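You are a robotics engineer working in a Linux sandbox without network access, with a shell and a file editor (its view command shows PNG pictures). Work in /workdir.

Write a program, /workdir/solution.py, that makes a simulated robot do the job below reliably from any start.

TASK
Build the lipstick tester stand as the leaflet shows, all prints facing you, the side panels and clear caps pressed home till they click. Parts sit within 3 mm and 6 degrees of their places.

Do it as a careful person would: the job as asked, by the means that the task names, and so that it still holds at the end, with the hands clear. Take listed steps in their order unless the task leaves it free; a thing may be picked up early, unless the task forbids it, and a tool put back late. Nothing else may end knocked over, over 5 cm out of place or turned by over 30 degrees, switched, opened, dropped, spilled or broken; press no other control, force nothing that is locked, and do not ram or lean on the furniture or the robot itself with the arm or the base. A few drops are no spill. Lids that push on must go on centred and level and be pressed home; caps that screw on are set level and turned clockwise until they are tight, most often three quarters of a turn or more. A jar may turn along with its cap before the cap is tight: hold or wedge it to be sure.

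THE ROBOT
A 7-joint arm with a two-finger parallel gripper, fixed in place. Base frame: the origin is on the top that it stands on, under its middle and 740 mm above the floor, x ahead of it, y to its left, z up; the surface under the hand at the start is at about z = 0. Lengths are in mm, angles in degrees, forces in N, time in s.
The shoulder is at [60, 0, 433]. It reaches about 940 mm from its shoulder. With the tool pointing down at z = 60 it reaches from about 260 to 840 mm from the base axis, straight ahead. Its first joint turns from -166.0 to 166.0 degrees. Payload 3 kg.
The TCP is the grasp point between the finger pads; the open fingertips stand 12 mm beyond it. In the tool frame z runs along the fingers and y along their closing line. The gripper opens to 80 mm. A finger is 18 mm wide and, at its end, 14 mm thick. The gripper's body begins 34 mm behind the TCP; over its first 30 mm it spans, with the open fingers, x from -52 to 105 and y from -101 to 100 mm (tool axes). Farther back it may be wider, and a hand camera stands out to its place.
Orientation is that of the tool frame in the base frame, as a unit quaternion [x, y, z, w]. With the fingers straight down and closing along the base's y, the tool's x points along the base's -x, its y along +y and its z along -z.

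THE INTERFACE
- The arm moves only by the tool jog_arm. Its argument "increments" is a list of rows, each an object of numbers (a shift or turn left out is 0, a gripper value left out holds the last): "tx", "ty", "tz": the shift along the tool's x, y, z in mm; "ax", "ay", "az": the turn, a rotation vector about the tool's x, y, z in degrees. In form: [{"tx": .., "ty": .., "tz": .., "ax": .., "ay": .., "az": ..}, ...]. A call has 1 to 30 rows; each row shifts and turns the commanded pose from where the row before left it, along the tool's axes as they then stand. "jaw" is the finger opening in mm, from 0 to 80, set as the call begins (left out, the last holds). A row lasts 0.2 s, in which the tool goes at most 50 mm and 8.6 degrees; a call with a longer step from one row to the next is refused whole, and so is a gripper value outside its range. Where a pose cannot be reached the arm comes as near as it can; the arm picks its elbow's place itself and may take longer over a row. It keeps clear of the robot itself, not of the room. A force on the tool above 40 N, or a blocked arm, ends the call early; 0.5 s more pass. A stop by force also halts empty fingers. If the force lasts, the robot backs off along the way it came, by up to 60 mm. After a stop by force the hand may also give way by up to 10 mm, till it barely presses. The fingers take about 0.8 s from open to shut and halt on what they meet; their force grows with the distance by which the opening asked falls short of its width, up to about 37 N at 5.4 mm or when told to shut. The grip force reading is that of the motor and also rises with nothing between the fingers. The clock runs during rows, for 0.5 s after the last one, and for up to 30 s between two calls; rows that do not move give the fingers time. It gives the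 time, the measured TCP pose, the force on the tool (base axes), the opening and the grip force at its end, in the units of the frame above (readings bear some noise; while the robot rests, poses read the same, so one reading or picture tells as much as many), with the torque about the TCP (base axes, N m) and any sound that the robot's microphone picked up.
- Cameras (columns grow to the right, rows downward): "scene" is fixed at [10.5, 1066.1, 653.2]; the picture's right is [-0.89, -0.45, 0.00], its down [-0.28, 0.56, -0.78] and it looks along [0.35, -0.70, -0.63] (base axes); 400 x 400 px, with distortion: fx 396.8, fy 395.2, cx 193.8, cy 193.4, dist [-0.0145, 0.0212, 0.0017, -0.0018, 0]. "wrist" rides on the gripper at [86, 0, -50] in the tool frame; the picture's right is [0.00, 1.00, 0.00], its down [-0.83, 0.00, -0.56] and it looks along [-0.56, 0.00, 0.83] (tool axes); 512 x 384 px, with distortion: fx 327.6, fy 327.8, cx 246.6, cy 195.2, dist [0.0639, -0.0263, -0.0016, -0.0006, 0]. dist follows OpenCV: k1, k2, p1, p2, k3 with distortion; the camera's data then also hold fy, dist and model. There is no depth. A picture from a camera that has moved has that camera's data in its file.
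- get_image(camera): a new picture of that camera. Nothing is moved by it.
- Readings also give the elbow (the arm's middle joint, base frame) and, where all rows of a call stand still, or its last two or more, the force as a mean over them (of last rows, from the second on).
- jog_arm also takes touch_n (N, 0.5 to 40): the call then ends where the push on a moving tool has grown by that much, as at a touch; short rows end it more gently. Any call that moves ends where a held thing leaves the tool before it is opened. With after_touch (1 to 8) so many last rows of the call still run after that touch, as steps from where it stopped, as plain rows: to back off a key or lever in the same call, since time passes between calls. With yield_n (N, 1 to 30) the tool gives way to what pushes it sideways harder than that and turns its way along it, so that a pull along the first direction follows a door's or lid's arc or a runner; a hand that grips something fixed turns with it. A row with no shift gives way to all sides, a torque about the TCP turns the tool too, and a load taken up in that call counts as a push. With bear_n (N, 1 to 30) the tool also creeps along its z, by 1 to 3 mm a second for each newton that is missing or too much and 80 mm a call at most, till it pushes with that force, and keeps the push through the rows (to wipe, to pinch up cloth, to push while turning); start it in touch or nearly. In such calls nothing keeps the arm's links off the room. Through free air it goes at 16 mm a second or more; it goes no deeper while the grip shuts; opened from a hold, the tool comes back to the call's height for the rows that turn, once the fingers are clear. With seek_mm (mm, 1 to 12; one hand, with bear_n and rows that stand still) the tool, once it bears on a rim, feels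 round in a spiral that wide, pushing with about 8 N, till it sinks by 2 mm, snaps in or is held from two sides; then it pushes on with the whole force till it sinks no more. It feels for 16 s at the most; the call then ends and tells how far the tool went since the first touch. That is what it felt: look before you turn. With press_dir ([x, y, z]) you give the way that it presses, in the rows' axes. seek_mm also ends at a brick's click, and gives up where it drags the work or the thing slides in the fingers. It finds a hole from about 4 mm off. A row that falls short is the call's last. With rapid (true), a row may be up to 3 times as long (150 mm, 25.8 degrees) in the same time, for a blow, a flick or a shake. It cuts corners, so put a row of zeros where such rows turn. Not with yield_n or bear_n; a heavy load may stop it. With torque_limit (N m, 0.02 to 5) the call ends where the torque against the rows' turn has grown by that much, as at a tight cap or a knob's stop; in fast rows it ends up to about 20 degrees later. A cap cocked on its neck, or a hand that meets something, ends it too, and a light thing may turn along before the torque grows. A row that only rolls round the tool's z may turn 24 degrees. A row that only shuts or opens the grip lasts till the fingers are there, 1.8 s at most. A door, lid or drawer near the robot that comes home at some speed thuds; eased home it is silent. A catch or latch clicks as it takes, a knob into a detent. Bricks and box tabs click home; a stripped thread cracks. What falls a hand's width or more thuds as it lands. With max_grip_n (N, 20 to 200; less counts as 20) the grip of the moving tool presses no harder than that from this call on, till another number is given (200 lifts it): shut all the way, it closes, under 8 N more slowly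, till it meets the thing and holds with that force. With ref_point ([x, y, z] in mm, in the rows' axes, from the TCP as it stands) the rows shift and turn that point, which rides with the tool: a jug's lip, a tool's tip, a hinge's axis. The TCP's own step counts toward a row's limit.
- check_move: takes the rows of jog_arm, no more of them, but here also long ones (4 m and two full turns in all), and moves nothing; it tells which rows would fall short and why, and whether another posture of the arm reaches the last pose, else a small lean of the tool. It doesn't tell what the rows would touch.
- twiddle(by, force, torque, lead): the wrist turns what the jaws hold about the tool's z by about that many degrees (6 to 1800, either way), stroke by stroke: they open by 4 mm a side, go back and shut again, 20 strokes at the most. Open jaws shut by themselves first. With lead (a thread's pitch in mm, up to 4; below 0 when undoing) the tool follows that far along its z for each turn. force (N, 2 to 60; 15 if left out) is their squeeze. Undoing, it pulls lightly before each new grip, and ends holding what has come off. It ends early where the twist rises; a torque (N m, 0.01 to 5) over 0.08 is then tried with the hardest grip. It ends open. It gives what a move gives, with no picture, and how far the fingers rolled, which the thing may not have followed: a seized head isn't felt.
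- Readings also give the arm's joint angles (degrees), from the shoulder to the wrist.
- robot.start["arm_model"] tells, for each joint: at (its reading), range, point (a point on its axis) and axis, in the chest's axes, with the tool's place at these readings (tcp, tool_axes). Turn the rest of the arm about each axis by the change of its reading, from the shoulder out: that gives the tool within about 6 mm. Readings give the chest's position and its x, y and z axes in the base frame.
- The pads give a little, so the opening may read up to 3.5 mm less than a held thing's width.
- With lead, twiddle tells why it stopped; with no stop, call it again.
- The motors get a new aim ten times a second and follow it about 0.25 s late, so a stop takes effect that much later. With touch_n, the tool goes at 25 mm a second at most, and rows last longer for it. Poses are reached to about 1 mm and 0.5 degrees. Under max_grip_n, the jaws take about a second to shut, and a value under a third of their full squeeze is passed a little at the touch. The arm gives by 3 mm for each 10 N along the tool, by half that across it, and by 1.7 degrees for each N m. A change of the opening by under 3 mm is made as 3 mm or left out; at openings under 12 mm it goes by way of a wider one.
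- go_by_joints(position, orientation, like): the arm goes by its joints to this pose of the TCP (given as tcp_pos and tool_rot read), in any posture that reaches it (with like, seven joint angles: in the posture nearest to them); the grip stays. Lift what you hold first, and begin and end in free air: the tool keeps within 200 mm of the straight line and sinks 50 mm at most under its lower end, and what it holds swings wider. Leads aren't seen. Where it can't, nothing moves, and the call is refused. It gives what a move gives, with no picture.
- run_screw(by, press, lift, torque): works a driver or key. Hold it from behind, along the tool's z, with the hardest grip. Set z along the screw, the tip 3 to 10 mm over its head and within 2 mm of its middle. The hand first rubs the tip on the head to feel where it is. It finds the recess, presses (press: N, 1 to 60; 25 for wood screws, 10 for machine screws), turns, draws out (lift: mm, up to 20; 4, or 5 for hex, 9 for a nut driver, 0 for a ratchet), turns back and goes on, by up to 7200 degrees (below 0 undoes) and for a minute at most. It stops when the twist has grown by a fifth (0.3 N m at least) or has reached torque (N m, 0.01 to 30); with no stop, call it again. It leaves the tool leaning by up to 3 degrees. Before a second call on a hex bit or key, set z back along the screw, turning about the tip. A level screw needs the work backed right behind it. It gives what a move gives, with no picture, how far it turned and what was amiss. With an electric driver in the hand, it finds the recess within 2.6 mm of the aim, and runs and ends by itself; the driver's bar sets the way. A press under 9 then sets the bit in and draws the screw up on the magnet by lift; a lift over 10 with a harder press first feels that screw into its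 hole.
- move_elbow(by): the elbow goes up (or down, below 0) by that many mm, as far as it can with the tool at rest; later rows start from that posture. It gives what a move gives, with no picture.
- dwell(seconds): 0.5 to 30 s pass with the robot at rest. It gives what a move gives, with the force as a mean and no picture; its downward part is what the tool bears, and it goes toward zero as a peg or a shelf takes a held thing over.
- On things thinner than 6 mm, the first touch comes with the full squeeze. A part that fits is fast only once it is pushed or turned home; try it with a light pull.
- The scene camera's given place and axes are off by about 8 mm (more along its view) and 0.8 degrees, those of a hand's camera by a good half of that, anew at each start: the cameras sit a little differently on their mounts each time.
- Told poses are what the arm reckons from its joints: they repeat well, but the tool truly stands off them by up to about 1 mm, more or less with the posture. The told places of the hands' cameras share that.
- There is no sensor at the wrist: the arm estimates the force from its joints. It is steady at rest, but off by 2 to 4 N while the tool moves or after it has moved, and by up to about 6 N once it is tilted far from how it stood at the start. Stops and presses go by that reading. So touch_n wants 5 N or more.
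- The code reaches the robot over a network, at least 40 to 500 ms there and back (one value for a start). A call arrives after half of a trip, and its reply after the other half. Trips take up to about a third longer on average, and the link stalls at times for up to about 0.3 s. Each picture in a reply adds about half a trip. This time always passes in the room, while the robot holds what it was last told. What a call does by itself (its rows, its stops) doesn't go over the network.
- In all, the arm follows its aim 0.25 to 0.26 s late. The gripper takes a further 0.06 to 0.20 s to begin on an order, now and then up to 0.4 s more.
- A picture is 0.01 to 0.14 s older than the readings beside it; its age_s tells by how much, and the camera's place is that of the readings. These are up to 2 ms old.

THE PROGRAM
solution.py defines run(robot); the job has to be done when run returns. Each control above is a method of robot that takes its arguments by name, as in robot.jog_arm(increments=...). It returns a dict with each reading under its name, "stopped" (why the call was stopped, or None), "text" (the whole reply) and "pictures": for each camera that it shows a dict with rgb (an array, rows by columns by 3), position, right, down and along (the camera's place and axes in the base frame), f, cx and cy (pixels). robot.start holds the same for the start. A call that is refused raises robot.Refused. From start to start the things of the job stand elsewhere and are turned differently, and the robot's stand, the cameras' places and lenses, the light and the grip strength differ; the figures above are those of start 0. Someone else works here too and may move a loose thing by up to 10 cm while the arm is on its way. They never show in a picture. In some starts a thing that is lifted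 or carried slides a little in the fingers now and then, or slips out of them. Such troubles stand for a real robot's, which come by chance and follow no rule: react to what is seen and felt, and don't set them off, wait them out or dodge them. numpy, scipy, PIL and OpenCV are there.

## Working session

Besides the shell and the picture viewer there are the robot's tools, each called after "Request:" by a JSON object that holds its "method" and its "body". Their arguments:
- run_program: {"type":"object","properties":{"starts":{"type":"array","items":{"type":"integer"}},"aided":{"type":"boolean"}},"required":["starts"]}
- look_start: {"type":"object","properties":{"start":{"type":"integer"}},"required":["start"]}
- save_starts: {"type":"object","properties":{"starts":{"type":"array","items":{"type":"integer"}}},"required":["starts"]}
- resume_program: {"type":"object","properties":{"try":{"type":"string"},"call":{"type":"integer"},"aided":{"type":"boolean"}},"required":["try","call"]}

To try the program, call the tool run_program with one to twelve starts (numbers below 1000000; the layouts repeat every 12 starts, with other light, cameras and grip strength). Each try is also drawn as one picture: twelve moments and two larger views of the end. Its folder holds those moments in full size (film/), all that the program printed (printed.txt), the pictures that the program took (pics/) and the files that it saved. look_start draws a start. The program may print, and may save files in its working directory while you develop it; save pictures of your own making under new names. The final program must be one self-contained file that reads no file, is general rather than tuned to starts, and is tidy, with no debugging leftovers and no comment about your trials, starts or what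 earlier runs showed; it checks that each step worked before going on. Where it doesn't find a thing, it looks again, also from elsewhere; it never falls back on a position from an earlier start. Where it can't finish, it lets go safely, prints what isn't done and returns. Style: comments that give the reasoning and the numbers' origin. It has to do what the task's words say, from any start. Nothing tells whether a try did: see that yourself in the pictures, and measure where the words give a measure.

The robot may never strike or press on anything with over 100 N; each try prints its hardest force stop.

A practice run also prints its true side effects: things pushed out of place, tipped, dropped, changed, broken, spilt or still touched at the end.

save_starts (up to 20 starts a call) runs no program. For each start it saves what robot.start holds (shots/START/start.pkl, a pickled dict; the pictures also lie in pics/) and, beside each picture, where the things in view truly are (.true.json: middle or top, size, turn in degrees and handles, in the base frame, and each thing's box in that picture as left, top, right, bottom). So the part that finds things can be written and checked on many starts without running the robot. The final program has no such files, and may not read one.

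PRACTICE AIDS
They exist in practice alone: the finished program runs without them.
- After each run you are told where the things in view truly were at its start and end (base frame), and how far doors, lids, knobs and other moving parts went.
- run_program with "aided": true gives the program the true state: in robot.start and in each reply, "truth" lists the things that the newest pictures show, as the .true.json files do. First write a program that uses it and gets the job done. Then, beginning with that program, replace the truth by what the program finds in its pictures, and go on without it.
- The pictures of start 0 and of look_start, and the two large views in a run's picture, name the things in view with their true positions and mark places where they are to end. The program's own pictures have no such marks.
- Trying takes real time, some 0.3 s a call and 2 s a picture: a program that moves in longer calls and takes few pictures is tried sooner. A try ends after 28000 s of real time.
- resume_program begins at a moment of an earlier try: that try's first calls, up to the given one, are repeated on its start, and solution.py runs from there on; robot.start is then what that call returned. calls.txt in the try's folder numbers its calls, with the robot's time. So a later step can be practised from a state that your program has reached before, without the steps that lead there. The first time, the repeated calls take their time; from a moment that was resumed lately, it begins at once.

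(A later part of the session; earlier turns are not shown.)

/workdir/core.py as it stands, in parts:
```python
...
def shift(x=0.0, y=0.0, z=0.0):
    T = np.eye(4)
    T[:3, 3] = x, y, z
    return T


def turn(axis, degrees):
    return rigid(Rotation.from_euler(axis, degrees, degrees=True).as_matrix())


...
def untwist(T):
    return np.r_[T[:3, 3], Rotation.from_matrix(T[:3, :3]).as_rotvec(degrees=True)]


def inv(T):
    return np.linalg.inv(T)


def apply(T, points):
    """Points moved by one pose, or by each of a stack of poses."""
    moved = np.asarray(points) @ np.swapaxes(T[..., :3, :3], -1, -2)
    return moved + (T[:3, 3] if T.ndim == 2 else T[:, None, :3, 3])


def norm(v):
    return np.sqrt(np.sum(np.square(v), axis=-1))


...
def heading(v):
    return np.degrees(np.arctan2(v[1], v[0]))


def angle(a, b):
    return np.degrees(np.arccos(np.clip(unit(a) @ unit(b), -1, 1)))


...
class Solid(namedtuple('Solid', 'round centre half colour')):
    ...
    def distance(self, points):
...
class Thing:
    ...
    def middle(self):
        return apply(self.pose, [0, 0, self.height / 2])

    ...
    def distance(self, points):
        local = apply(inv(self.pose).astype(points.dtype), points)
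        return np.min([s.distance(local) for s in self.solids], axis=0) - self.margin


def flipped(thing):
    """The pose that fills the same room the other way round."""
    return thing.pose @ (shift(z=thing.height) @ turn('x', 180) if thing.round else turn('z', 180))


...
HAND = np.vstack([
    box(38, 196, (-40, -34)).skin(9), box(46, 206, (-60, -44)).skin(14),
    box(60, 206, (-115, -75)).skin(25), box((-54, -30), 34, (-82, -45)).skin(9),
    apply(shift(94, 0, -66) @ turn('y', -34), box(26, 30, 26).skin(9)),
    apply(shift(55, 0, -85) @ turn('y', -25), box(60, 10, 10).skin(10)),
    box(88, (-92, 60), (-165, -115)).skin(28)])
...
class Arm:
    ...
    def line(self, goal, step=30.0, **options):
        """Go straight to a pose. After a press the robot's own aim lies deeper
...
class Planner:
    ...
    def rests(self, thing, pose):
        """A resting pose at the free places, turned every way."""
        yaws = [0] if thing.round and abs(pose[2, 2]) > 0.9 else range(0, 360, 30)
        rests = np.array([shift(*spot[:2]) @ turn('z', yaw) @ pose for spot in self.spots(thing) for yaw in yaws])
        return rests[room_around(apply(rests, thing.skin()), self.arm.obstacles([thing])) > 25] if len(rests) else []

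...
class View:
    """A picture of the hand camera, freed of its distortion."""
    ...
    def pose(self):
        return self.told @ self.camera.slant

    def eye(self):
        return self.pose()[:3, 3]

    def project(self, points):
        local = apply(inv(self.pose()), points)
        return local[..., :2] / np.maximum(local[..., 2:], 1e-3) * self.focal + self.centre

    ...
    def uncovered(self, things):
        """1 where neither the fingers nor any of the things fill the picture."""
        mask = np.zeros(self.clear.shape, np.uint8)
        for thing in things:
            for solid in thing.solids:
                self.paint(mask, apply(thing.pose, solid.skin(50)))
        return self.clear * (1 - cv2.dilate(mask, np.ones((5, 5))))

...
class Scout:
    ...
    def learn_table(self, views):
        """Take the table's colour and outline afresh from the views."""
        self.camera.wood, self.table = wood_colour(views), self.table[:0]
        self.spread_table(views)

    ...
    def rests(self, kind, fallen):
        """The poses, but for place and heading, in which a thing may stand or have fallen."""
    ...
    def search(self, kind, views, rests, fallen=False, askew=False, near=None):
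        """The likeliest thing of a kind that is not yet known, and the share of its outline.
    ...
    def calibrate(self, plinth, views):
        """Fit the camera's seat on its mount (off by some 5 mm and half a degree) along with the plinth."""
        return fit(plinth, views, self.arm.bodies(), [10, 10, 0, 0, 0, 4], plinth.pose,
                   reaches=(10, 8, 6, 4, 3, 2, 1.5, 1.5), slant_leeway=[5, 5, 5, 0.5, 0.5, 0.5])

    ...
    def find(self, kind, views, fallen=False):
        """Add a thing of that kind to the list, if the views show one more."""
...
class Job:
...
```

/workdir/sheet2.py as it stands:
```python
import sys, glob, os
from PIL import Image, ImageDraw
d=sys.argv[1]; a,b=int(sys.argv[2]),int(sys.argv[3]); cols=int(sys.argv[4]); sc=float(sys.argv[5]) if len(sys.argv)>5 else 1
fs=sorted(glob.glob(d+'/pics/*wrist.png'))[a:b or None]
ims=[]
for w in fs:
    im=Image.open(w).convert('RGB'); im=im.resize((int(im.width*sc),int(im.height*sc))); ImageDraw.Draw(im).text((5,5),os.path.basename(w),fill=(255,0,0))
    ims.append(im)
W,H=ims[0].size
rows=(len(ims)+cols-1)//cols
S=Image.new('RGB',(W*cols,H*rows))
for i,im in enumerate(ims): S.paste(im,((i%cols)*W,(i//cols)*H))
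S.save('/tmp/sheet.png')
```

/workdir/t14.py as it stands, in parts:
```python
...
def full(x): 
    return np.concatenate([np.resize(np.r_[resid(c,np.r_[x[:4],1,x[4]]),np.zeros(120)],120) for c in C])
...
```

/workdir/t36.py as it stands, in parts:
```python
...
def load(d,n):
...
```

```bash
cd /workdir && cat src/b_arm.py
```

```text
# ---------------------------------------------------------------- kinematics

class Kinematics:
    """The arm as robot.start describes it. Joint angles are in degrees, and
    every method takes a stack of them, to weigh many candidates at once."""

    def __init__(self, start):
        model = start['arm_model']
        chest = shift(*start['chest position'])
        self.at = np.array(model['at'])
        self.low, self.high = np.array(model['range']).T
        self.points = apply(chest, model['point'])
        self.axes = unit(np.array(model['axis']))
        tool_axes = Rotation.from_matrix(np.array(model['tool_axes']).T).as_matrix()
        self.tool = chest @ rigid(tool_axes, model['tcp'])
        self.shoulder = self.points[0]

    def forward(self, q):
        """The tool's poses, and a point and the direction of each joint's axis."""
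        R, t = np.tile(np.eye(3), (len(q), 1, 1)), np.zeros((len(q), 3))
        points, axes = [], []
        for point, axis, change in zip(self.points, self.axes, np.radians(q - self.at).T):
            points.append(R @ point + t)
            axes.append(R @ axis)
            K, change = np.cross(np.eye(3), axis), change[:, None, None]
            R = R @ (np.eye(3) + np.sin(change) * K + (1 - np.cos(change)) * (K @ K))
            t = points[-1] - R @ point
        T = np.tile(np.eye(4), (len(q), 1, 1))
        T[:, :3, :3], T[:, :3, 3] = R, t
        return T @ self.tool, np.stack(points, 1), np.stack(axes, 1)

    def solve(self, goals, q, rounds=14, settle=False):
        """Damped least squares from the postures q. To `settle` is to use the spare
        freedom to keep the elbow up and the joints off their limits. Gives q and if it fits."""
        q = np.array(np.broadcast_to(q, (len(goals), 7)))
        for k in range(rounds + 1):
            T, points, axes = self.forward(q)
            spin = Rotation.from_matrix(goals[:, :3, :3] @ T[:, :3, :3].transpose(0, 2, 1))
            miss = np.hstack([(goals - T)[:, :3, 3] / 300, spin.as_rotvec()])
            if k == rounds:
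                return q, norm(miss) < 0.002
            J = np.concatenate([np.cross(axes, T[:, None, :3, 3] - points) / 300, axes], 2)
            pull = np.maximum(self.low + 15 - q, 0) - np.maximum(q - self.high + 15, 0)
            weight = (pull != 0) * 1.0
            pull[:, 2], weight[:, 2] = -q[:, 2], 0.1
            weight *= 0.03 * 0.7 ** k if settle and k < rounds - 5 else 0
            damping = 1e-5 + 0.1 * np.sum(miss ** 2, 1)
            normal = J @ J.transpose(0, 2, 1) + (weight + damping[:, None])[:, None] * np.eye(7)
            want = J @ miss[..., None] + (weight * np.radians(pull))[..., None]
            step = np.degrees(np.linalg.solve(normal, want)[..., 0])
            step *= np.minimum(1, 30 / (np.abs(step).max(1) + 1e-9))[:, None]
            q = np.clip(q + step, self.low + 0.5, self.high - 0.5)

    def within(self, goals):
        """A quick test of reach: up to the wrist, 207 mm behind the TCP, the links add up to 808 mm."""
        return norm(goals[:, :3, 3] - 207 * goals[:, :3, 2] - self.shoulder) < 808

    def postures(self, goals):
        """The easiest posture for each goal and its strain, infinite if there
        is none. Wrist bent either way and straight are tried in turn."""
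        best, strain = np.zeros((len(goals), 7)), np.full(len(goals), np.inf)
        wrists = goals[:, :3, 3] - 207 * goals[:, :3, 2] - self.shoulder
        for swing, bend in ((0, 0), (-25, 70), (25, -70), (0, 140), (0, -140)):
            todo = np.nonzero((strain > 3) & self.within(goals))[0]
            if not len(todo):
                break
            q = np.tile([0.0, 25, swing, 115, bend, 40, 0], (len(todo), 1))
            q[:, 0] = heading(wrists[todo].T) - swing
            rest = inv(self.forward(q)[0]) @ goals[todo]
            roll = np.degrees(np.arctan2(rest[:, 1, 0] - rest[:, 0, 1], rest[:, 0, 0] + rest[:, 1, 1]))
            lowest = (self.low[6] + self.high[6]) / 2 - 180
            q[:, 6] = (roll - lowest) % 360 + lowest
            q, fits = self.solve(goals[todo], q, 30, settle=True)
            new = np.where(fits, self.strain(q), np.inf)
            better = new < strain[todo]
            best[todo[better]], strain[todo[better]] = q[better], new[better]
        return best, strain

    def strain(self, q):
        """Grows near a joint's limit, with a swung elbow and with a straight one."""
        spare = np.minimum(q - self.low, self.high - q)
        spare[:, 3] = np.minimum(spare[:, 3], 0.6 * np.abs(q[:, 3] - 27))
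        return np.sum(np.maximum(1 - spare / 15, 0) ** 2, 1) * 8 + np.abs(q[:, 2]) / 25 + (q[:, 4] / 100) ** 2


# -------------------------------------------------------------------- motion

class Trouble(Exception):
    """A step did not work out; the caller looks again and tries anew."""


class NoWay(Trouble):
    """There is no room for a move, which therefore was not begun."""


class Lost(Trouble):
    """A thing is not where it should be; `places` are where to look for it."""

    def __init__(self, thing, places=None):
        super().__init__(f'the {thing.kind} is not where it should be')
        self.thing, self.places = thing, [thing.middle()] if places is None else places


class Arm:
    """Moves the tool, keeping clear of `things`."""

    def __init__(self, robot):
        self.robot = robot
        self.kin = Kinematics(robot.start)
        self.things = [Thing('mount', shift(), 4), Thing('pole', shift(-150, 180)),
                       Thing('column', shift(*self.kin.shoulder[:2]), 10)]
        self.held = self.hold = None  # the thing in the fingers, and its pose in the tool frame
        self.grip = 0.0  # the opening with which it was taken
        self.random = np.random.default_rng(0)
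        self.clicked = False  # set by a click, cleared by whoever listens for one
        self.reply = robot.start
        self.take(robot.start)
        self.aim = self.pose

    def take(self, reply):
        """Note a reply's readings, and raise the alarm if the fingers have shut on nothing."""
        self.reply, before = reply, np.array(self.reply['tcp_pos'])
        self.pose = rigid(Rotation.from_quat(reply['tool_rot']).as_matrix(), reply['tcp_pos'])
        self.q = np.array(reply['joint angles'])
        self.width = reply['width']
        self.clicked |= any(sound in str(reply.get('heard')) for sound in ('snap', 'click'))
        if self.held and (self.width < 0.4 * self.grip or 'left the tool' in str(reply['stopped'])):
            thing, self.held, self.aim = self.held, None, self.pose
            raise Lost(thing, [(before + self.pose[:3, 3]) / 2, before])
        return reply

    def obstacles(self, but=()):
        return [t for t in self.things if t is not self.held and t not in but]

    def bodies(self, but=()):
        """The obstacles that are really there, and so can hide something."""
        return [t for t in self.obstacles(but) if t.kind not in KEEP_OUTS]

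    def hand_room(self, poses, opening, but=(), enough=30.0):
        """Room around the hand. The fingertips may come right down to the table."""
        body, tips = apply(poses, HAND), apply(poses, fingers(opening))
        room = room_around(np.hstack([body, tips]), self.obstacles(but), enough)
        room = np.minimum(room, 2 * body[..., 2].min(1))
        return np.where(tips[..., 2].min(1) < 0, -1, room)

    def link_room(self, q):
        """Room around the forearm and wrist, as balls 62 mm in radius (they
        bulge by 75 mm along the sixth axis), and between hand and upper arm."""
        T, joints, axes = self.kin.forward(q)
        elbow, wrist, flange = joints[:, 3], joints[:, 5], joints[:, 6]
        balls = [elbow + (wrist - elbow) * s for s in np.linspace(0, 1, 7)]
        balls += [wrist + 75 * axes[:, 5], wrist + 65 * axes[:, 5] + (elbow - wrist) / 4]
        balls = np.stack(balls + [flange - back * T[:, :3, 2] for back in (60, 107, 135)], 1)
        outer = [t for t in self.obstacles() if t.kind != 'column']
        room = np.minimum(room_around(balls, outer, 100.0), balls[..., 2].min(1)) - 62
        upper = np.stack([joints[:, 1] + (elbow - joints[:, 1]) * s for s in (0.2, 0.5, 0.8)], 1)
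        gaps = norm(apply(T, HAND[::12])[:, :, None] - upper[:, None])
        return np.minimum(room, gaps.min((1, 2)) - 85)

    def path_room(self, q):
        """Room at each posture of a free move, for the load too."""
        poses = self.kin.forward(q)[0]
        points = [HAND[::2], fingers(self.width)[::2]]
        if self.held:
            points.append(apply(self.hold, self.held.skin(12)))
        points = apply(poses, np.vstack(points))
        room = np.minimum(room_around(points, self.obstacles()), points[..., 2].min(1))
        return np.minimum(room, self.link_room(q))

    def jog(self, goals, step=30.0, still=0, **options):
        """Go through the poses in straight lines, then stand for `still` rows. A row
        may have 50 mm and 8.6 degrees, and a call 30 rows."""
        rows, here = [], self.aim
        for goal in np.reshape(goals, (-1, 4, 4)):
            way = untwist(inv(here) @ goal)
            count = int(np.ceil(max(norm(way[:3]) / step, norm(way[3:]) / 7, 1e-6)))
            stops = [twist(way * k / count) for k in range(count + 1)]
            rows += [untwist(inv(a) @ b) for a, b in zip(stops, stops[1:])]
            here = goal
        rows += [np.zeros(6)] * still
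        rows = [dict(zip(('tx', 'ty', 'tz', 'ax', 'ay', 'az'), map(float, row))) for row in rows]
        for first in range(0, len(rows), 30):
            if self.take(self.robot.jog_arm(increments=rows[first:first + 30], **options))['stopped']:
                break
        feeling = self.reply['stopped'] or 'bear_n' in options
        self.aim = self.pose if feeling or not self.is_at(here, 2.5) else here
        return self.reply

    def is_at(self, goal, within):
        miss = untwist(inv(self.pose) @ goal)
        return norm(miss[:3]) < within and norm(miss[3:]) < within

    def line(self, goal, step=30.0, **options):
        """Go straight to a pose. After a press the robot's own aim lies deeper
        than the tool, by an untold amount, which a second try makes up."""
        for _ in range(2):
            if self.jog(goal, step, **options)['stopped']:
                break
            if self.is_at(goal, 2.5):
                return
        raise Trouble(f"a move fell short ({self.reply['stopped']})")

    def jaws(self, opening, still=1, **options):
        return self.jog(self.aim, still=still, jaw=float(opening), **options)

    def swing(self, q, longest=50.0):
        """Go to the posture q by the joints. Over a long leg the robot may
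        choose a way of its own, so no joint turns by more than `longest`."""
        for stop in np.linspace(self.q, q, int(np.abs(q - self.q).max() / longest) + 2)[1:]:
            goal = self.kin.forward(stop[None])[0][0]
            try:
                self.take(self.robot.go_by_joints(
                    position=goal[:3, 3].tolist(), like=stop.tolist(),
                    orientation=Rotation.from_matrix(goal[:3, :3]).as_quat().tolist()))
            except self.robot.Refused as refusal:
                if longest < 10:
                    raise Trouble(f'a move was refused ({refusal})') from None
                self.swing(stop, longest / 2)
            arrived = not self.reply['stopped'] and self.is_at(goal, 6)
            self.aim = goal if arrived else self.pose  # later rows count from the aim, not from the reading
            if not arrived:
                raise Trouble(f"a move fell short ({self.reply['stopped']})")

    def column(self, pose, q):
        """Heights straight above a pose that the arm can rise to, with their postures."""
        heights = np.array([0, 20, 45, 75, 110, 150, 200, 260.0])
        above, fits = self.kin.solve(np.array([raised(pose, h) for h in heights]), q)
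        above[0], fits[0] = q, True
        room = self.path_room(above)
        fits[1:] &= (room[1:] >= min(room[0], 10) - 3) & (np.abs(np.diff(above, axis=0)).max(1) < 35)
        good = np.logical_and.accumulate(fits)
        good &= room >= min(room[good].max(), 10)
        return heights[good], above[good]

    def is_free(self, a, b, room_a, room_b, wanted):
        """If the joints can go straight from a to b, with the wanted room except
        near tighter ends, and within what go_by_joints allows the tool."""
        q = np.linspace(a, b, int(np.abs(b - a).max() / 2.5) + 5)
        tcp = self.kin.forward(q)[0][:, :3, 3]
        if (tcp[:, 2].min() < min(tcp[0, 2], tcp[-1, 2]) - 35
                or norm(tcp - np.linspace(tcp[0], tcp[-1], len(q))).max() > 150):
            return False
        need = np.minimum(wanted, np.minimum(room_a - 2 + 0.2 * norm(tcp - tcp[0]),
                                             room_b - 2 + 0.2 * norm(tcp - tcp[-1])))
        return all((self.path_room(q[k::4]) >= need[k::4]).all() for k in (2, 0, 1, 3))

    def detours(self, q, other):
        """Random postures: some a little above q, some on the way from
        it to a high posture in which the tool is over all on the table."""
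        pose = self.kin.forward(q[None])[0][0]
        steps = self.random.normal([0, 0, 50, 0, 0, 0], [70, 70, 50, 8, 8, 8], (30, 6))
        steps[:8, 2:] = 5, 0, 0, 0  # level ones lead out from under something
        close, fits = self.kin.solve(np.array([shift(*s[:3]) @ pose @ twist(s * [0, 0, 0, 1, 1, 1])
                                               for s in steps]), q)
        between = q + (other - q) * self.random.uniform(-0.1, 0.5, (15, 1))
        high = np.array([[b[0] + b[2], -10, 0, 130, 0, 60, b[6] + b[4]] for b in between])
        far = between + (high - between) * self.random.uniform(0.2, 1, (15, 1))
        return np.clip(np.vstack([close[fits], far]), self.kin.low + 3, self.kin.high - 3)

    def route(self, goal, q_goal, rooms=(20, 20, 12, 12, 8, 8)):
        """A free way: straight up, across by the joints, and straight down.
        Low ways come first, so that a load has least far to fall. It is the
        shortest path through a few postures, each leg tested only when needed.
        If there is none, other postures are tried, and with less room."""
        lifts, first = self.column(self.pose, self.q)
        drops, last = self.column(goal, q_goal)
        vias = np.vstack([self.detours(first[min(3, len(first) - 1)], q_goal),
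                          self.detours(last[min(3, len(last) - 1)], self.q)])
        nodes = np.vstack([first, last, vias[self.path_room(vias) > rooms[0] + 0.5]])
        room, z = self.path_room(nodes), self.kin.forward(nodes)[0][:, 2, 3]
        queue, done = [(lift, i, (i,)) for i, lift in enumerate(lifts)], set()
        for _ in range(6000):
            if not queue:
                break
            cost, i, path = heapq.heappop(queue)
            if i < 0:
                return lifts[path[0]], nodes[list(path)]
            j = path[max(len(path) - 2, 0)]
            if i in done or (j != i and not self.is_free(nodes[j], nodes[i], room[j], room[i], rooms[0])):
                continue
            done.add(i)
            if 0 <= i - len(first) < len(last):
                heapq.heappush(queue, (cost + drops[i - len(first)], -1, path))
            for k in set(range(len(first), len(nodes))) - done:
                leg = 150 + np.abs(nodes[k] - nodes[i]).max() + 0.3 * (z[i] + z[k])
                heapq.heappush(queue, (cost + leg, k, path + (k,)))
        if len(rooms) == 1:
            raise NoWay('there is no free way')
        return self.route(goal, q_goal, rooms[1:])

    def travel(self, goal, q_goal=None):
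        """Go to a pose in free air."""
        if q_goal is None:
            q, strain = self.kin.postures(goal[None])
            if not np.isfinite(strain[0]):
                raise NoWay('a pose is out of reach')
            q_goal = q[0]
        if self.path_room(q_goal[None])[0] < -2:
            raise NoWay('something is in the way')
        near = np.abs(q_goal - self.q).max() < 25
        if near:
            room = self.path_room(np.linspace(self.q, q_goal, 8))
            near = room.min() > min(room[0], room[-1], 14) - 1
        if not near:
            for _ in range(3):  # on the way up the robot picks its own posture
                lift, stops = self.route(goal, q_goal)
                if lift:
                    self.line(raised(self.pose, lift))
                if np.abs(stops[0] - self.q).max() < 12:
                    break
            for q in stops[1:]:
                self.swing(q)
        self.line(goal)
```

```bash
cd /workdir && cat runs/057_start90/pics/781_wrist.json; ls runs/057_start90/pics | head -40 | tr '\n' ' '; sed -n 1,110p src/d_eyes.py
```

```text
{"position": [791.6, 104.2, 182.8], "right": [-0.7839, -0.6202, 0.0284], "down": [-0.5641, 0.6927, -0.4495], "along": [0.2591, -0.3684, -0.8928], "f": 327.6, "cx": 246.6, "cy": 195.2, "fy": 327.8, "dist": [0.0639, -0.0263, -0.0016, -0.0006, 0], "model": "radial", "age_s": 0.082}000_scene.json 000_scene.png 000_wrist.json 000_wrist.png 004_wrist.json 004_wrist.png 007_wrist.json 007_wrist.png 010_wrist.json 010_wrist.png 015_wrist.json 015_wrist.png 019_wrist.json 019_wrist.png 024_wrist.json 024_wrist.png 027_wrist.json 027_wrist.png 031_wrist.json 031_wrist.png 034_wrist.json 034_wrist.png 038_wrist.json 038_wrist.png 042_wrist.json 042_wrist.png 047_wrist.json 047_wrist.png 053_wrist.json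 053_wrist.png 057_wrist.json 057_wrist.png 062_wrist.json 062_wrist.png 067_wrist.json 067_wrist.png 075_wrist.json 075_wrist.png 090_wrist.json 090_wrist.png 

# ------------------------------------------------------------------ pictures

# Colours relative to the table's wood, which cancels the camera's cast: mean
# and spread of lightness, warmth and pinkness (see tones_of), measured on
# the parts. A second row is the same stuff in shade or at a glancing angle.
COLOURS = {
    'wood': [(.2, -.04, -.01, .16, .06, .028), (-.25, .07, -.005, .35, .06, .028)],
    'black': [(-1.1, -.255, .025, .28, .05, .025), (-1.2, 0, .02, .4, .12, .04)],
    'white': [(.41, -.295, -.005, .18, .045, .022), (.08, -.23, 0, .2, .04, .02)],
    'grey': [(-.07, -.335, .025, .3, .04, .02)],
    'clear': [(-.02, -.28, -.052, .16, .05, .017), (-.09, -.18, -.033, .17, .05, .017),
              (-.35, -.23, -.012, .17, .05, .014)],  # on the tray
    'pink': [(0, -.18, .105, .26, .06, .03)],
    'gold': [(-.58, .71, -.12, .22, .13, .055), (-.5, .49, -.03, .18, .12, .055)],
    'maroon': [(-.75, .07, .7, .28, .08, .16), (-.8, .16, .42, .3, .07, .16),
               (.1, -.2, .3, .22, .05, .12)],  # under glare
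    'teal': [(-.34, -.21, -.21, .25, .075, .05)],
    'violet': [(-.68, -.16, .31, .26, .08, .1), (-.72, -.38, .58, .22, .12, .13)],
    'cocoa': [(-.92, .25, .085, .24, .095, .045)],
    'sand': [(-.14, .07, .05, .17, .045, .02), (-.49, .155, .058, .17, .05, .022)],
    'ruby': [(-.78, .32, .52, .22, .08, .17), (-.6, .26, 1.02, .25, .08, .14)],
    'coral': [(-.55, .52, .26, .24, .13, .05)],
    'peony': [(-.42, -.035, .46, .24, .065, .1), (-.2, -.15, .58, .22, .06, .07)],
}


def tones_of(picture, wood):
    """Lightness, warmth and pinkness, as logarithms. Warmth runs from white to the wood's hue."""
    rgb = picture / wood + 0.06
    r, g, b = np.log(rgb).transpose(2, 0, 1)
    r = np.where(picture[..., 0] > 245, np.maximum(r, g + 0.55 * (g - b)), r)  # red is first to saturate
    return np.log(rgb.mean(2)), 0.5 * (r - g) + 0.87 * (g - b), 0.87 * (r - g) - 0.5 * (g - b)


def frame_of(picture):
    axes = np.array([picture['right'], picture['down'], picture['along']]).T
    return rigid(Rotation.from_matrix(axes).as_matrix(), picture['position'])


class Camera:
    """What is known of the hand camera."""

    def __init__(self, picture, tool):
        self.in_tool = inv(tool) @ frame_of(picture)
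        self.slant = np.eye(4)  # how it truly sits, from where it is told to
        self.wood = None  # the table's colour as it sees it


class View:
    """A picture of the hand camera, freed of its distortion."""

    def __init__(self, picture, camera, opening):
        self.camera, self.told = camera, frame_of(picture)
        self.wood = self.colours = None  # the likenesses, in bytes to save memory, and the wood they are reckoned by
        self.focal = np.array([picture['f'], picture['fy']])
        self.centre = np.array([picture['cx'], picture['cy']])
        K = np.vstack([np.c_[np.diag(self.focal), self.centre], [0, 0, 1]])
        size = picture['rgb'].shape[1::-1]
        x, y = cv2.initUndistortRectifyMap(K, np.array(picture['dist']), None, K, size, cv2.CV_32F)
        self.rgb = cv2.remap(picture['rgb'].astype(np.float32), x, y, cv2.INTER_CUBIC).clip(0, 255)
        hidden = ((x < 1) | (y < 1) | (x > size[0] - 2) | (y > size[1] - 2)).astype(np.uint8)
        for finger in np.split(fingers(opening), 2):
            for part in (finger[finger[:, 2] > -15], finger[finger[:, 2] < -7]):
                self.paint(hidden, apply(self.told @ inv(camera.in_tool), part))
        self.clear = 1 - cv2.dilate(hidden, np.ones((7, 7))).astype(np.float32)

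    def pose(self):
        return self.told @ self.camera.slant

    def eye(self):
        return self.pose()[:3, 3]

    def project(self, points):
        local = apply(inv(self.pose()), points)
        return local[..., :2] / np.maximum(local[..., 2:], 1e-3) * self.focal + self.centre

    def rays(self, pixels):
        flat = (pixels - self.centre) / self.focal
        return unit(np.concatenate([flat, np.ones_like(flat[..., :1])], -1)) @ self.pose()[:3, :3].T

    def paint(self, mask, points):
        """Mark the pixels that a convex body covers."""
        points = points[apply(inv(self.pose()), points)[:, 2] > 20]
        if len(points):
            cv2.fillConvexPoly(mask, cv2.convexHull(self.project(points).round().astype(np.int32)), 1)

    def uncovered(self, things):
        """1 where neither the fingers nor any of the things fill the picture."""
        mask = np.zeros(self.clear.shape, np.uint8)
        for thing in things:
            for solid in thing.solids:
                self.paint(mask, apply(thing.pose, solid.skin(50)))
        return self.clear * (1 - cv2.dilate(mask, np.ones((5, 5))))

    def tones(self):
        """The camera sets its exposure anew for each picture, so the wood in it is the measure of lightness."""
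        smooth = cv2.GaussianBlur(self.rgb, None, 0.7)
        light, warm, pink = tones_of(smooth[::4, ::4], self.camera.wood)
        wood = light[(abs(warm) < 0.13) & (abs(pink) < 0.04) & (light > -0.7)]
        exposure = np.percentile(wood, 60) - 0.09 if len(wood) > 0.02 * light.size else 0.0
        return tones_of(smooth, self.camera.wood * np.exp(exposure))

    def likeness(self, colour):
        """How well each pixel suits a colour, beside the colour that suits it best (0 to 1)."""
        if self.wood is not self.camera.wood:
            tones = self.tones()
            density = {name: sum(np.exp(-0.5 * sum(((t - m) / s) ** 2 for t, m, s in zip(tones, row, row[3:])))
                                 / (row[3] * row[4] * row[5]) for row in rows) for name, rows in COLOURS.items()}
```

```bash
cd /workdir && ls shots | head -3 && cat > t60.py <<'EOF'
import core, glob, json, pickle, numpy as np, sys
from core import *
from PIL import Image
d='runs/057_start90/pics/'
def pic(f):
    j=json.load(open(f.replace('.png','.json'))); j['rgb']=np.array(Image.open(f).convert('RGB')); return j
class R:
    Refused=Exception
    start=pickle.load(open(sorted(glob.glob('shots/*/start.pkl'))[0],'rb'))
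job=Job(R()); sc=job.scout; arm=job.arm
fs=sorted(glob.glob(d+'*wrist.png'))
views=[View(pic(f),sc.camera,80) for f in fs[1:15]]
sc.learn_table(views)
pl=Thing('plinth',shift(500,33)@turn('z',-135))
print(sc.calibrate(pl,views),untwist(sc.camera.slant),pl.pose[:3,3],heading(pl.pose[:,0]))
sc.plinth=pl; arm.things.append(pl)
lf=sc.find('leaflet',views); print('leaflet in plinth frame',untwist(inv(pl.pose)@lf.pose))
late=[View(pic(d+n+'_wrist.png'),sc.camera,0) for n in ('688','704','719','734','781','797','670')]
cap,share=sc.search('cap',late,sc.rests('cap',False),near=np.array([850,0,0]))
print(share,cap.middle(),heading(cap.pose[:,2]),apply(inv(pl.pose),cap.middle()))
foot=lf.pose[:2,3]; ez=shift(*foot)@turn('z',heading(lf.pose[:,0]))
print('cap in easel frame',apply(inv(ez),cap.middle()),heading((inv(ez)@cap.pose)[:,2]))
stand=pl.pose
turns = [stand @ turn('z', a) for a in range(165, 196)]
ends = [((sc.table - stand[:2, 3]) @ T[:2, 0]).max() for T in turns]
edge=turns[np.argmin(ends)]
wall=shift(*foot) @ turn('z', heading(-edge[:, 0])) @ shift(y=185)
print('cap in wall frame',apply(inv(wall),cap.middle()), 'wall yaw vs easel', heading((inv(ez)@wall)[:,0]))
pickle.dump(dict(plinth=pl.pose,leaflet=lf.pose,cap=cap.pose,easel=ez,wall=wall,goods=edge @ shift(min(ends) + 60),table=sc.table,slant=sc.camera.slant),open('/tmp/s90.pkl','wb'))
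# rectified top view in the easel frame
import cv2
out=[]
xs,ys=np.meshgrid(np.arange(-400,-100,0.5),np.arange(300,0,-0.5))
P=apply(ez,np.stack([xs,ys,0*xs],-1).reshape(-1,3))
for v in (late[1],late[4],late[6]):
    p=v.project(P).reshape(*xs.shape,2).astype(np.float32)
    im=cv2.remap(v.rgb,p[...,0],p[...,1],cv2.INTER_LINEAR).astype(np.uint8).copy()
    for g in range(0,600,100):
        cv2.line(im,(g,0),(g,600),(0,0,255),1); cv2.line(im,(0,g),(600,g),(0,0,255),1)
        cv2.putText(im,str(-400+g//2),(g+2,595),0,0.4,(255,0,0)); cv2.putText(im,str(300-g//2),(2,g+12),0,0.4,(255,0,0))
    out.append(im)
Image.fromarray(np.hstack(out)).save('/tmp/a.png')
EOF
python3 t60.py
```

```text
0
1
10
0.6250848948645392 [ 2.89109663  1.59114157  1.04658663  0.23801845 -0.07077076  0.07517504] [500.33651788  33.14895827   0.        ] -134.92773201672927
leaflet in plinth frame [ 14.98419253 107.82106344   6.         -29.99973034   0.15507313
  -0.57874082]
0.485833168114297 [840.59334824  33.59470737  10.35      ] 120.57932126841601 [-240.60984073  240.5863958    10.35      ]
cap in easel frame [-256.95290604  130.11589985   10.35      ] -103.90061092335245
cap in wall frame [-257.8721796  -56.7156194   10.35     ] wall yaw vs easel -0.40766420849767343
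```

View /tmp/a.png

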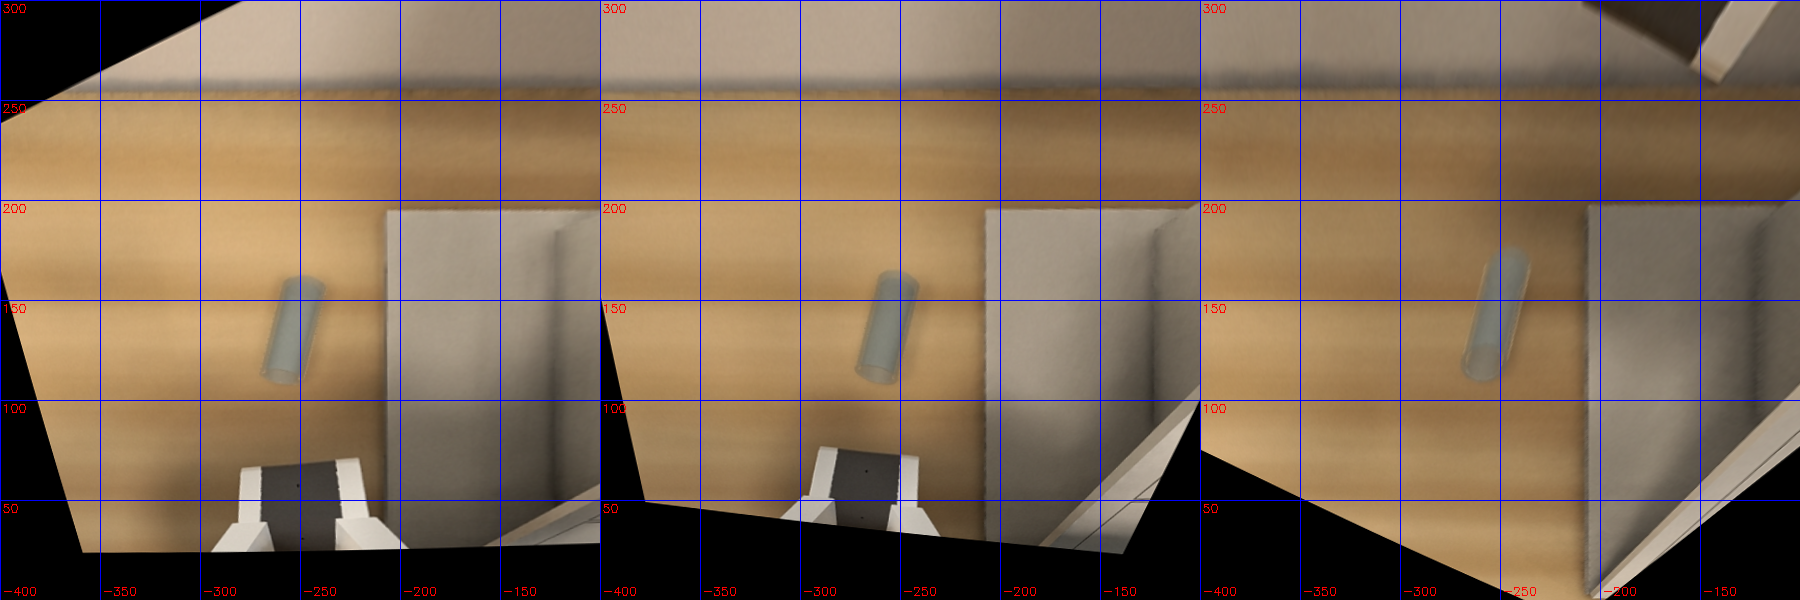

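```bash
cd /workdir && python3 sheet2.py runs/057_start90 50 66 4 0.8
```

```text
(no output)
```

View /tmp/sheet.png

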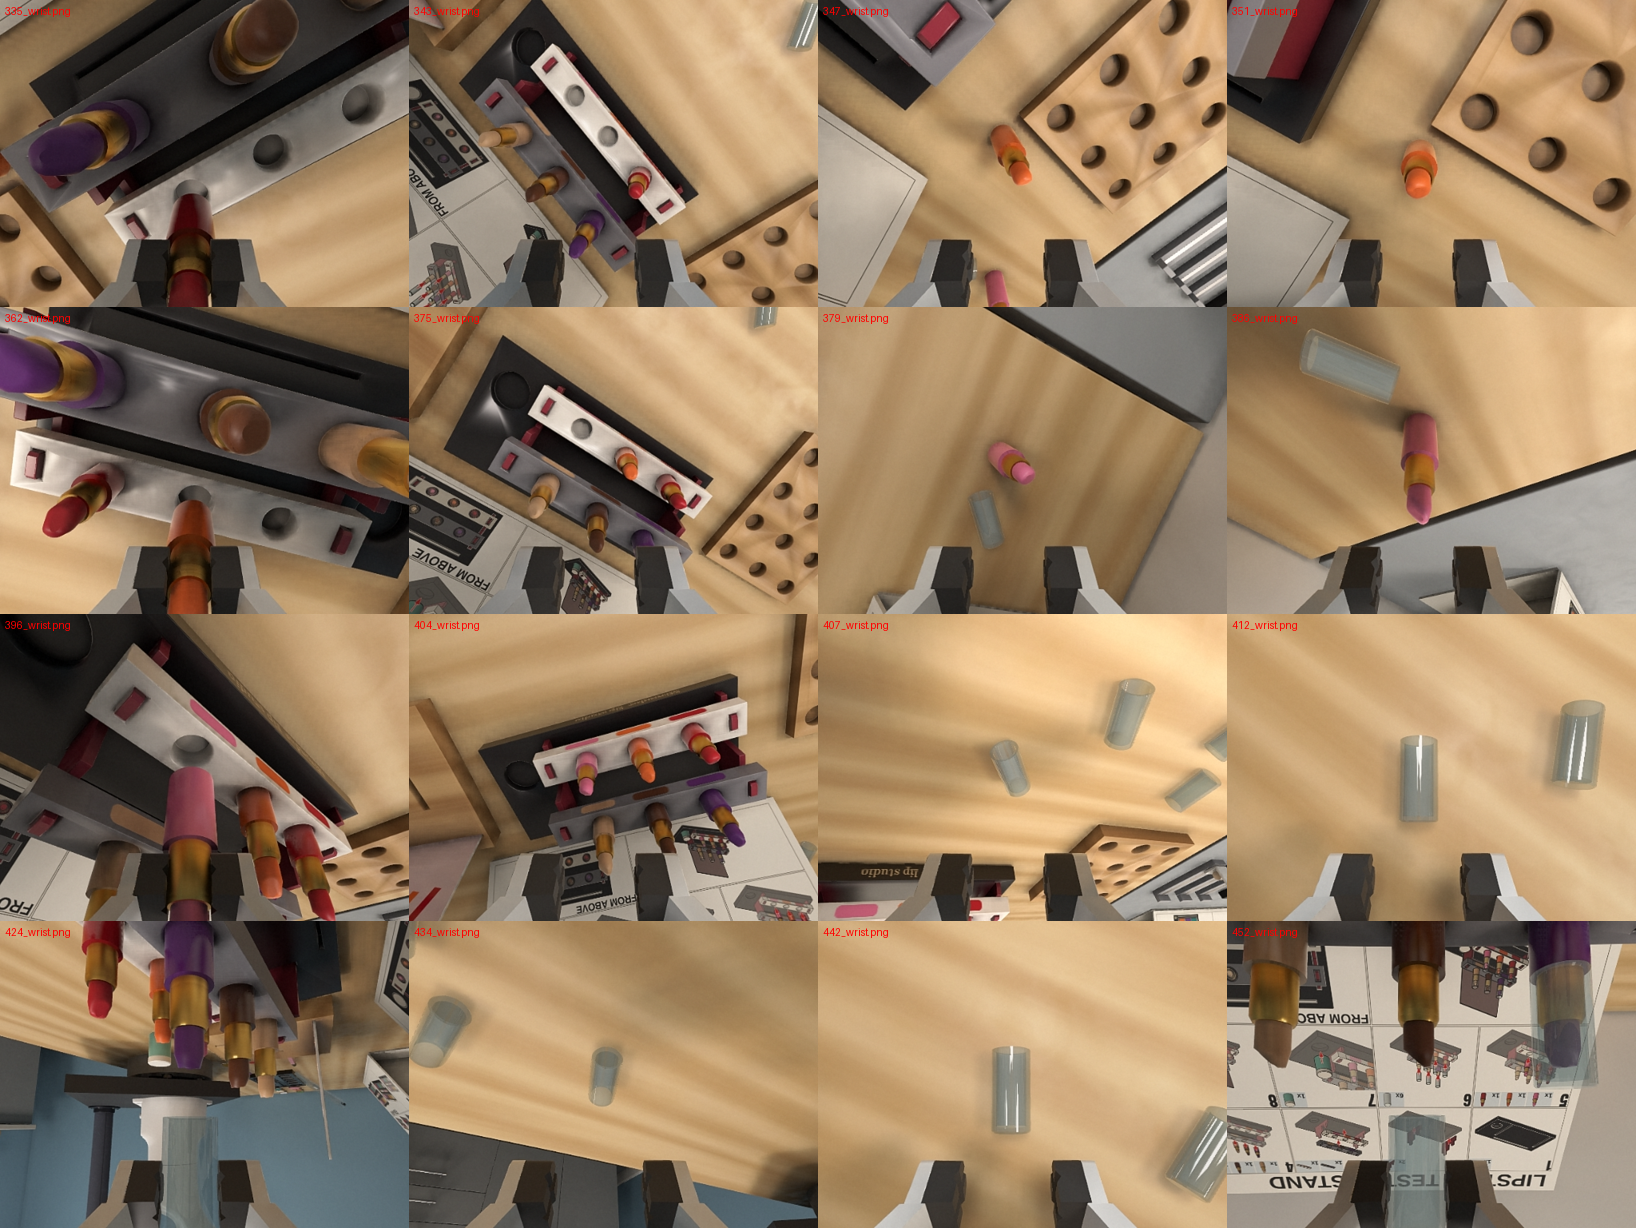

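```bash
cd /workdir && cat > t61.py <<'EOF'
exec(open('t60.py').read().split('late=')[0])
S=pickle.load(open('/tmp/s90.pkl','rb')); ez=S['easel']
V={n:View(pic(d+n+'_wrist.png'),sc.camera,28) for n in ('379','388','404','396')}
cap,share=sc.search('cap',[V['379'],V['388']],sc.rests('cap',False),near=np.array([820,100,0]))
print(share,cap.middle(),'easel frame',apply(inv(ez),cap.middle()),heading((inv(ez)@cap.pose)[:,2]))
cap2=Thing('cap',S['cap']); print('end',cap2.middle(),apply(inv(ez),cap2.middle()),heading((inv(ez)@cap2.pose)[:,2]))
tool=V['388'].told@inv(sc.camera.in_tool)
print('tool',tool[:3,3],angle(tool[:3,2],-Z))
for z in (0,10,20,30,40,50,55):
    T=tool@shift(z=z); P=apply(T,HAND); print(z,T[:3,3].round(1),'hand to cap',cap.distance(P).min().round(1),HAND[np.argmin(cap.distance(P))],'lowest',P[:,2].min().round(1))
for n in sorted(glob.glob(d+'*wrist.png'))[56:66]:
    v=View(pic(n),sc.camera,28); print(n[-13:],v.project(cap.middle()).round(),v.project(cap2.middle()).round())
EOF
python3 t61.py; sed -n 350,378p runs/057_start90/calls.txt | tr '\n' ';'
```

```text
0.6250848948645392 [ 2.89109663  1.59114157  1.04658663  0.23801845 -0.07077076  0.07517504] [500.33651788  33.14895827   0.        ] -134.92773201672927
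leaflet in plinth frame [ 14.98419253 107.82106344   6.         -29.99973034   0.15507313
  -0.57874082]
350 639.8 s jog_arm;351 640.1 s get_image;352 644.4 s jog_arm;353 645.9 s jog_arm;354 647.3 s jog_arm;355 649.1 s jog_arm;356 651.4 s go_by_joints;357 652.5 s jog_arm;358 652.8 s get_image;359 655.6 s go_by_joints;360 656.6 s jog_arm;361 657.0 s get_image;362 659.0 s jog_arm;363 662.2 s go_by_joints;364 664.2 s go_by_joints;365 665.2 s jog_arm;366 665.5 s get_image;367 666.8 s jog_arm;368 669.6 s jog_arm;369 671.6 s jog_arm;370 672.9 s jog_arm;371 677.3 s jog_arm;372 679.4 s go_by_joints;373 681.6 s go_by_joints;374 683.8 s go_by_joints;375 686.0 s go_by_joints;376 687.2 s jog_arm;377 687.5 s get_image;378 693.6 s jog_arm;Traceback (most recent call last):
  File "/workdir/t61.py", line 3, in <module>
    V={n:View(pic(d+n+'_wrist.png'),sc.camera,28) for n in ('379','388','404','396')}
              ~~~^^^^^^^^^^^^^^^^^^
  File "<string>", line 6, in pic
FileNotFoundError: [Errno 2] No such file or directory: 'runs/057_start90/pics/388_wrist.json'
```

```bash
cd /workdir && ls runs/057_start90/pics | grep '^3[789].*png'; n=$(ls runs/057_start90/pics | grep '^38.*png' | cut -c1-3); sed -i "s/388/$n/g" t61.py; python3 t61.py
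```

```text
375_wrist.png
379_wrist.png
386_wrist.png
396_wrist.png
0.6250848948645392 [ 2.89109663  1.59114157  1.04658663  0.23801845 -0.07077076  0.07517504] [500.33651788  33.14895827   0.        ] -134.92773201672927
leaflet in plinth frame [ 14.98419253 107.82106344   6.         -29.99973034   0.15507313
  -0.57874082]
0.4496052866686942 [818.94267742 109.10767807  10.35      ] easel frame [-294.41411439   61.06795884   10.35      ] 36.515455808361864
end [840.59334824  33.59470737  10.35      ] [-256.95290604  130.11589985   10.35      ] -103.90061092335245
tool [842.02872699 149.55033088 105.62262188] 10.075524947717186
0 [842.  149.6 105.6] hand to cap 114.0 [ 19.         -17.81818182 -34.        ] lowest 135.4
10 [843.7 150.   95.8] hand to cap 104.2 [ 19.         -17.81818182 -34.        ] lowest 125.5
20 [845.4 150.5  85.9] hand to cap 94.4 [ 19.         -17.81818182 -34.        ] lowest 115.7
30 [847.1 151.   76.1] hand to cap 84.6 [ 19.         -17.81818182 -34.        ] lowest 105.8
40 [848.8 151.5  66.2] hand to cap 74.9 [ 19.         -17.81818182 -34.        ] lowest 96.0
50 [850.4 151.9  56.4] hand to cap 65.3 [ 19.         -17.81818182 -34.        ] lowest 86.1
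55 [851.3 152.2  51.5] hand to cap 60.5 [ 19.         -17.81818182 -34.        ] lowest 81.2
379_wrist.png [211. 263.] [276. 331.]
386_wrist.png [158.  78.] [-30.  84.]
396_wrist.png [295. 368.] [237. 373.]
404_wrist.png [525. 253.] [486. 299.]
407_wrist.png [265. 385.] [230. 399.]
412_wrist.png [-293. 3010.] [-856. 3587.]
424_wrist.png [ 10514644. -60631181.] [ 36243362. -60815891.]
434_wrist.png [ 3.74600330e+07 -1.06496576e+08] [ 5.96140710e+07 -1.15291121e+08]
442_wrist.png [   4. 2146.] [-266. 2461.]
452_wrist.png [545.  44.] [448.  82.]
```

```bash
cd /workdir && cat > t62.py <<'EOF'
import core, glob, json, pickle, numpy as np, sys, cv2
from core import *
from PIL import Image
def pic(f):
    j=json.load(open(f.replace('.png','.json'))); j['rgb']=np.array(Image.open(f).convert('RGB')); return j
class R:
    Refused=Exception
    start=pickle.load(open(sorted(glob.glob('shots/*/start.pkl'))[0],'rb'))
out=[]; data={}
for s in range(84,96):
    d=glob.glob(f'runs/05[67]_start{s}')[0]+'/pics/'
    job=Job(R()); sc=job.scout; arm=job.arm
    fs=sorted(glob.glob(d+'*wrist.png'))
    views=[View(pic(f),sc.camera,80) for f in fs[1:15]]
    sc.learn_table(views)
    pl,sh=sc.search('plinth',views[:4],sc.rests('plinth',False))
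    if pl.pose[:2, 1] @ pl.pose[:2, 3] < 0: pl.pose = flipped(pl)
    sc.calibrate(pl,views); sc.plinth=pl; arm.things.append(pl)
    lf=sc.find('leaflet',views); foot=lf.pose[:2,3]; ez=shift(*foot)@turn('z',heading(lf.pose[:,0]))
    stand=pl.pose
    turns = [stand @ turn('z', a) for a in range(165, 196)]
    ends = [((sc.table - stand[:2, 3]) @ T[:2, 0]).max() for T in turns]
    edge=turns[np.argmin(ends)]
    wall=shift(*foot) @ turn('z', heading(-edge[:, 0]))
    print(s,'leaflet',untwist(inv(pl.pose)@ez).round(0)[[0,1,5]],'wall yaw',round(heading((inv(ez)@wall)[:,0]),1),'table depth',apply(inv(wall),np.c_[sc.table,0*sc.table[:,0]])[:,1].max().round())
    data[s]=dict(plinth=pl.pose,leaflet=lf.pose,easel=ez,wall=wall,goods=edge @ shift(min(ends) + 60),table=sc.table,slant=sc.camera.slant)
    xs,ys=np.meshgrid(np.arange(-500,400,1.5),np.arange(350,-25,-1.5))
    P=apply(wall,np.stack([xs,ys,0*xs],-1).reshape(-1,3))
    best=np.full(xs.shape,1e9); im=np.zeros((*xs.shape,3),np.uint8)
    for f in fs[1:]:
        v=View(pic(f),sc.camera,80)
        loc=apply(inv(v.pose()),P)
        p=v.project(P).reshape(*xs.shape,2).astype(np.float32)
        ok=(cv2.remap(v.uncovered([lf]),p[...,0],p[...,1],cv2.INTER_NEAREST)>0)&(loc[:,2]>50).reshape(xs.shape)
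        r=P-v.eye(); cost=(norm(r)**2/np.abs(r[:,2])).reshape(xs.shape)
        ok&=cost<best; best[ok]=cost[ok]; im[ok]=cv2.remap(v.rgb,p[...,0],p[...,1],cv2.INTER_LINEAR).astype(np.uint8)[ok]
    for y in (0,185,250,300): cv2.line(im,(0,int((350-y)/1.5)),(600,int((350-y)/1.5)),(0,0,255),1); cv2.putText(im,str(y),(2,int((350-y)/1.5)-2),0,0.4,(255,0,0))
    cv2.putText(im,str(s),(300,240),0,0.6,(255,0,0))
    out.append(im)
pickle.dump(data,open('/tmp/lay.pkl','wb'))
Image.fromarray(np.vstack([np.hstack(out[i:i+3]) for i in range(0,12,3)])).save('/tmp/a.png')
EOF
time python3 t62.py
```

```text
84 leaflet [ 60. 140.  -2.] wall yaw 2.2 table depth 228.0
85 leaflet [ 30. 149.  -0.] wall yaw 0.0 table depth 222.0
86 leaflet [-41. 115.   7.] wall yaw -3.4 table depth 231.0
87 leaflet [-17. 130.   2.] wall yaw -2.3 table depth 226.0
88 leaflet [ 51. 123.  -1.] wall yaw -0.7 table depth 249.0
89 leaflet [-34. 107.   3.] wall yaw 0.9 table depth 221.0
90 leaflet [ 15. 108.  -1.] wall yaw -0.4 table depth 266.0
91 leaflet [129. 108.   2.] wall yaw -2.1 table depth 264.0
92 leaflet [-28. 157.  -7.] wall yaw 4.1 table depth 230.0
93 leaflet [-27. 150.  -0.] wall yaw 0.4 table depth 216.0
94 leaflet [-31. 149.  -2.] wall yaw 3.6 table depth 218.0
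95 leaflet [-82. 144.   1.] wall yaw -3.2 table depth 235.0
real	1m0.070s
user	1m36.510s
sys	0m1.642s
```

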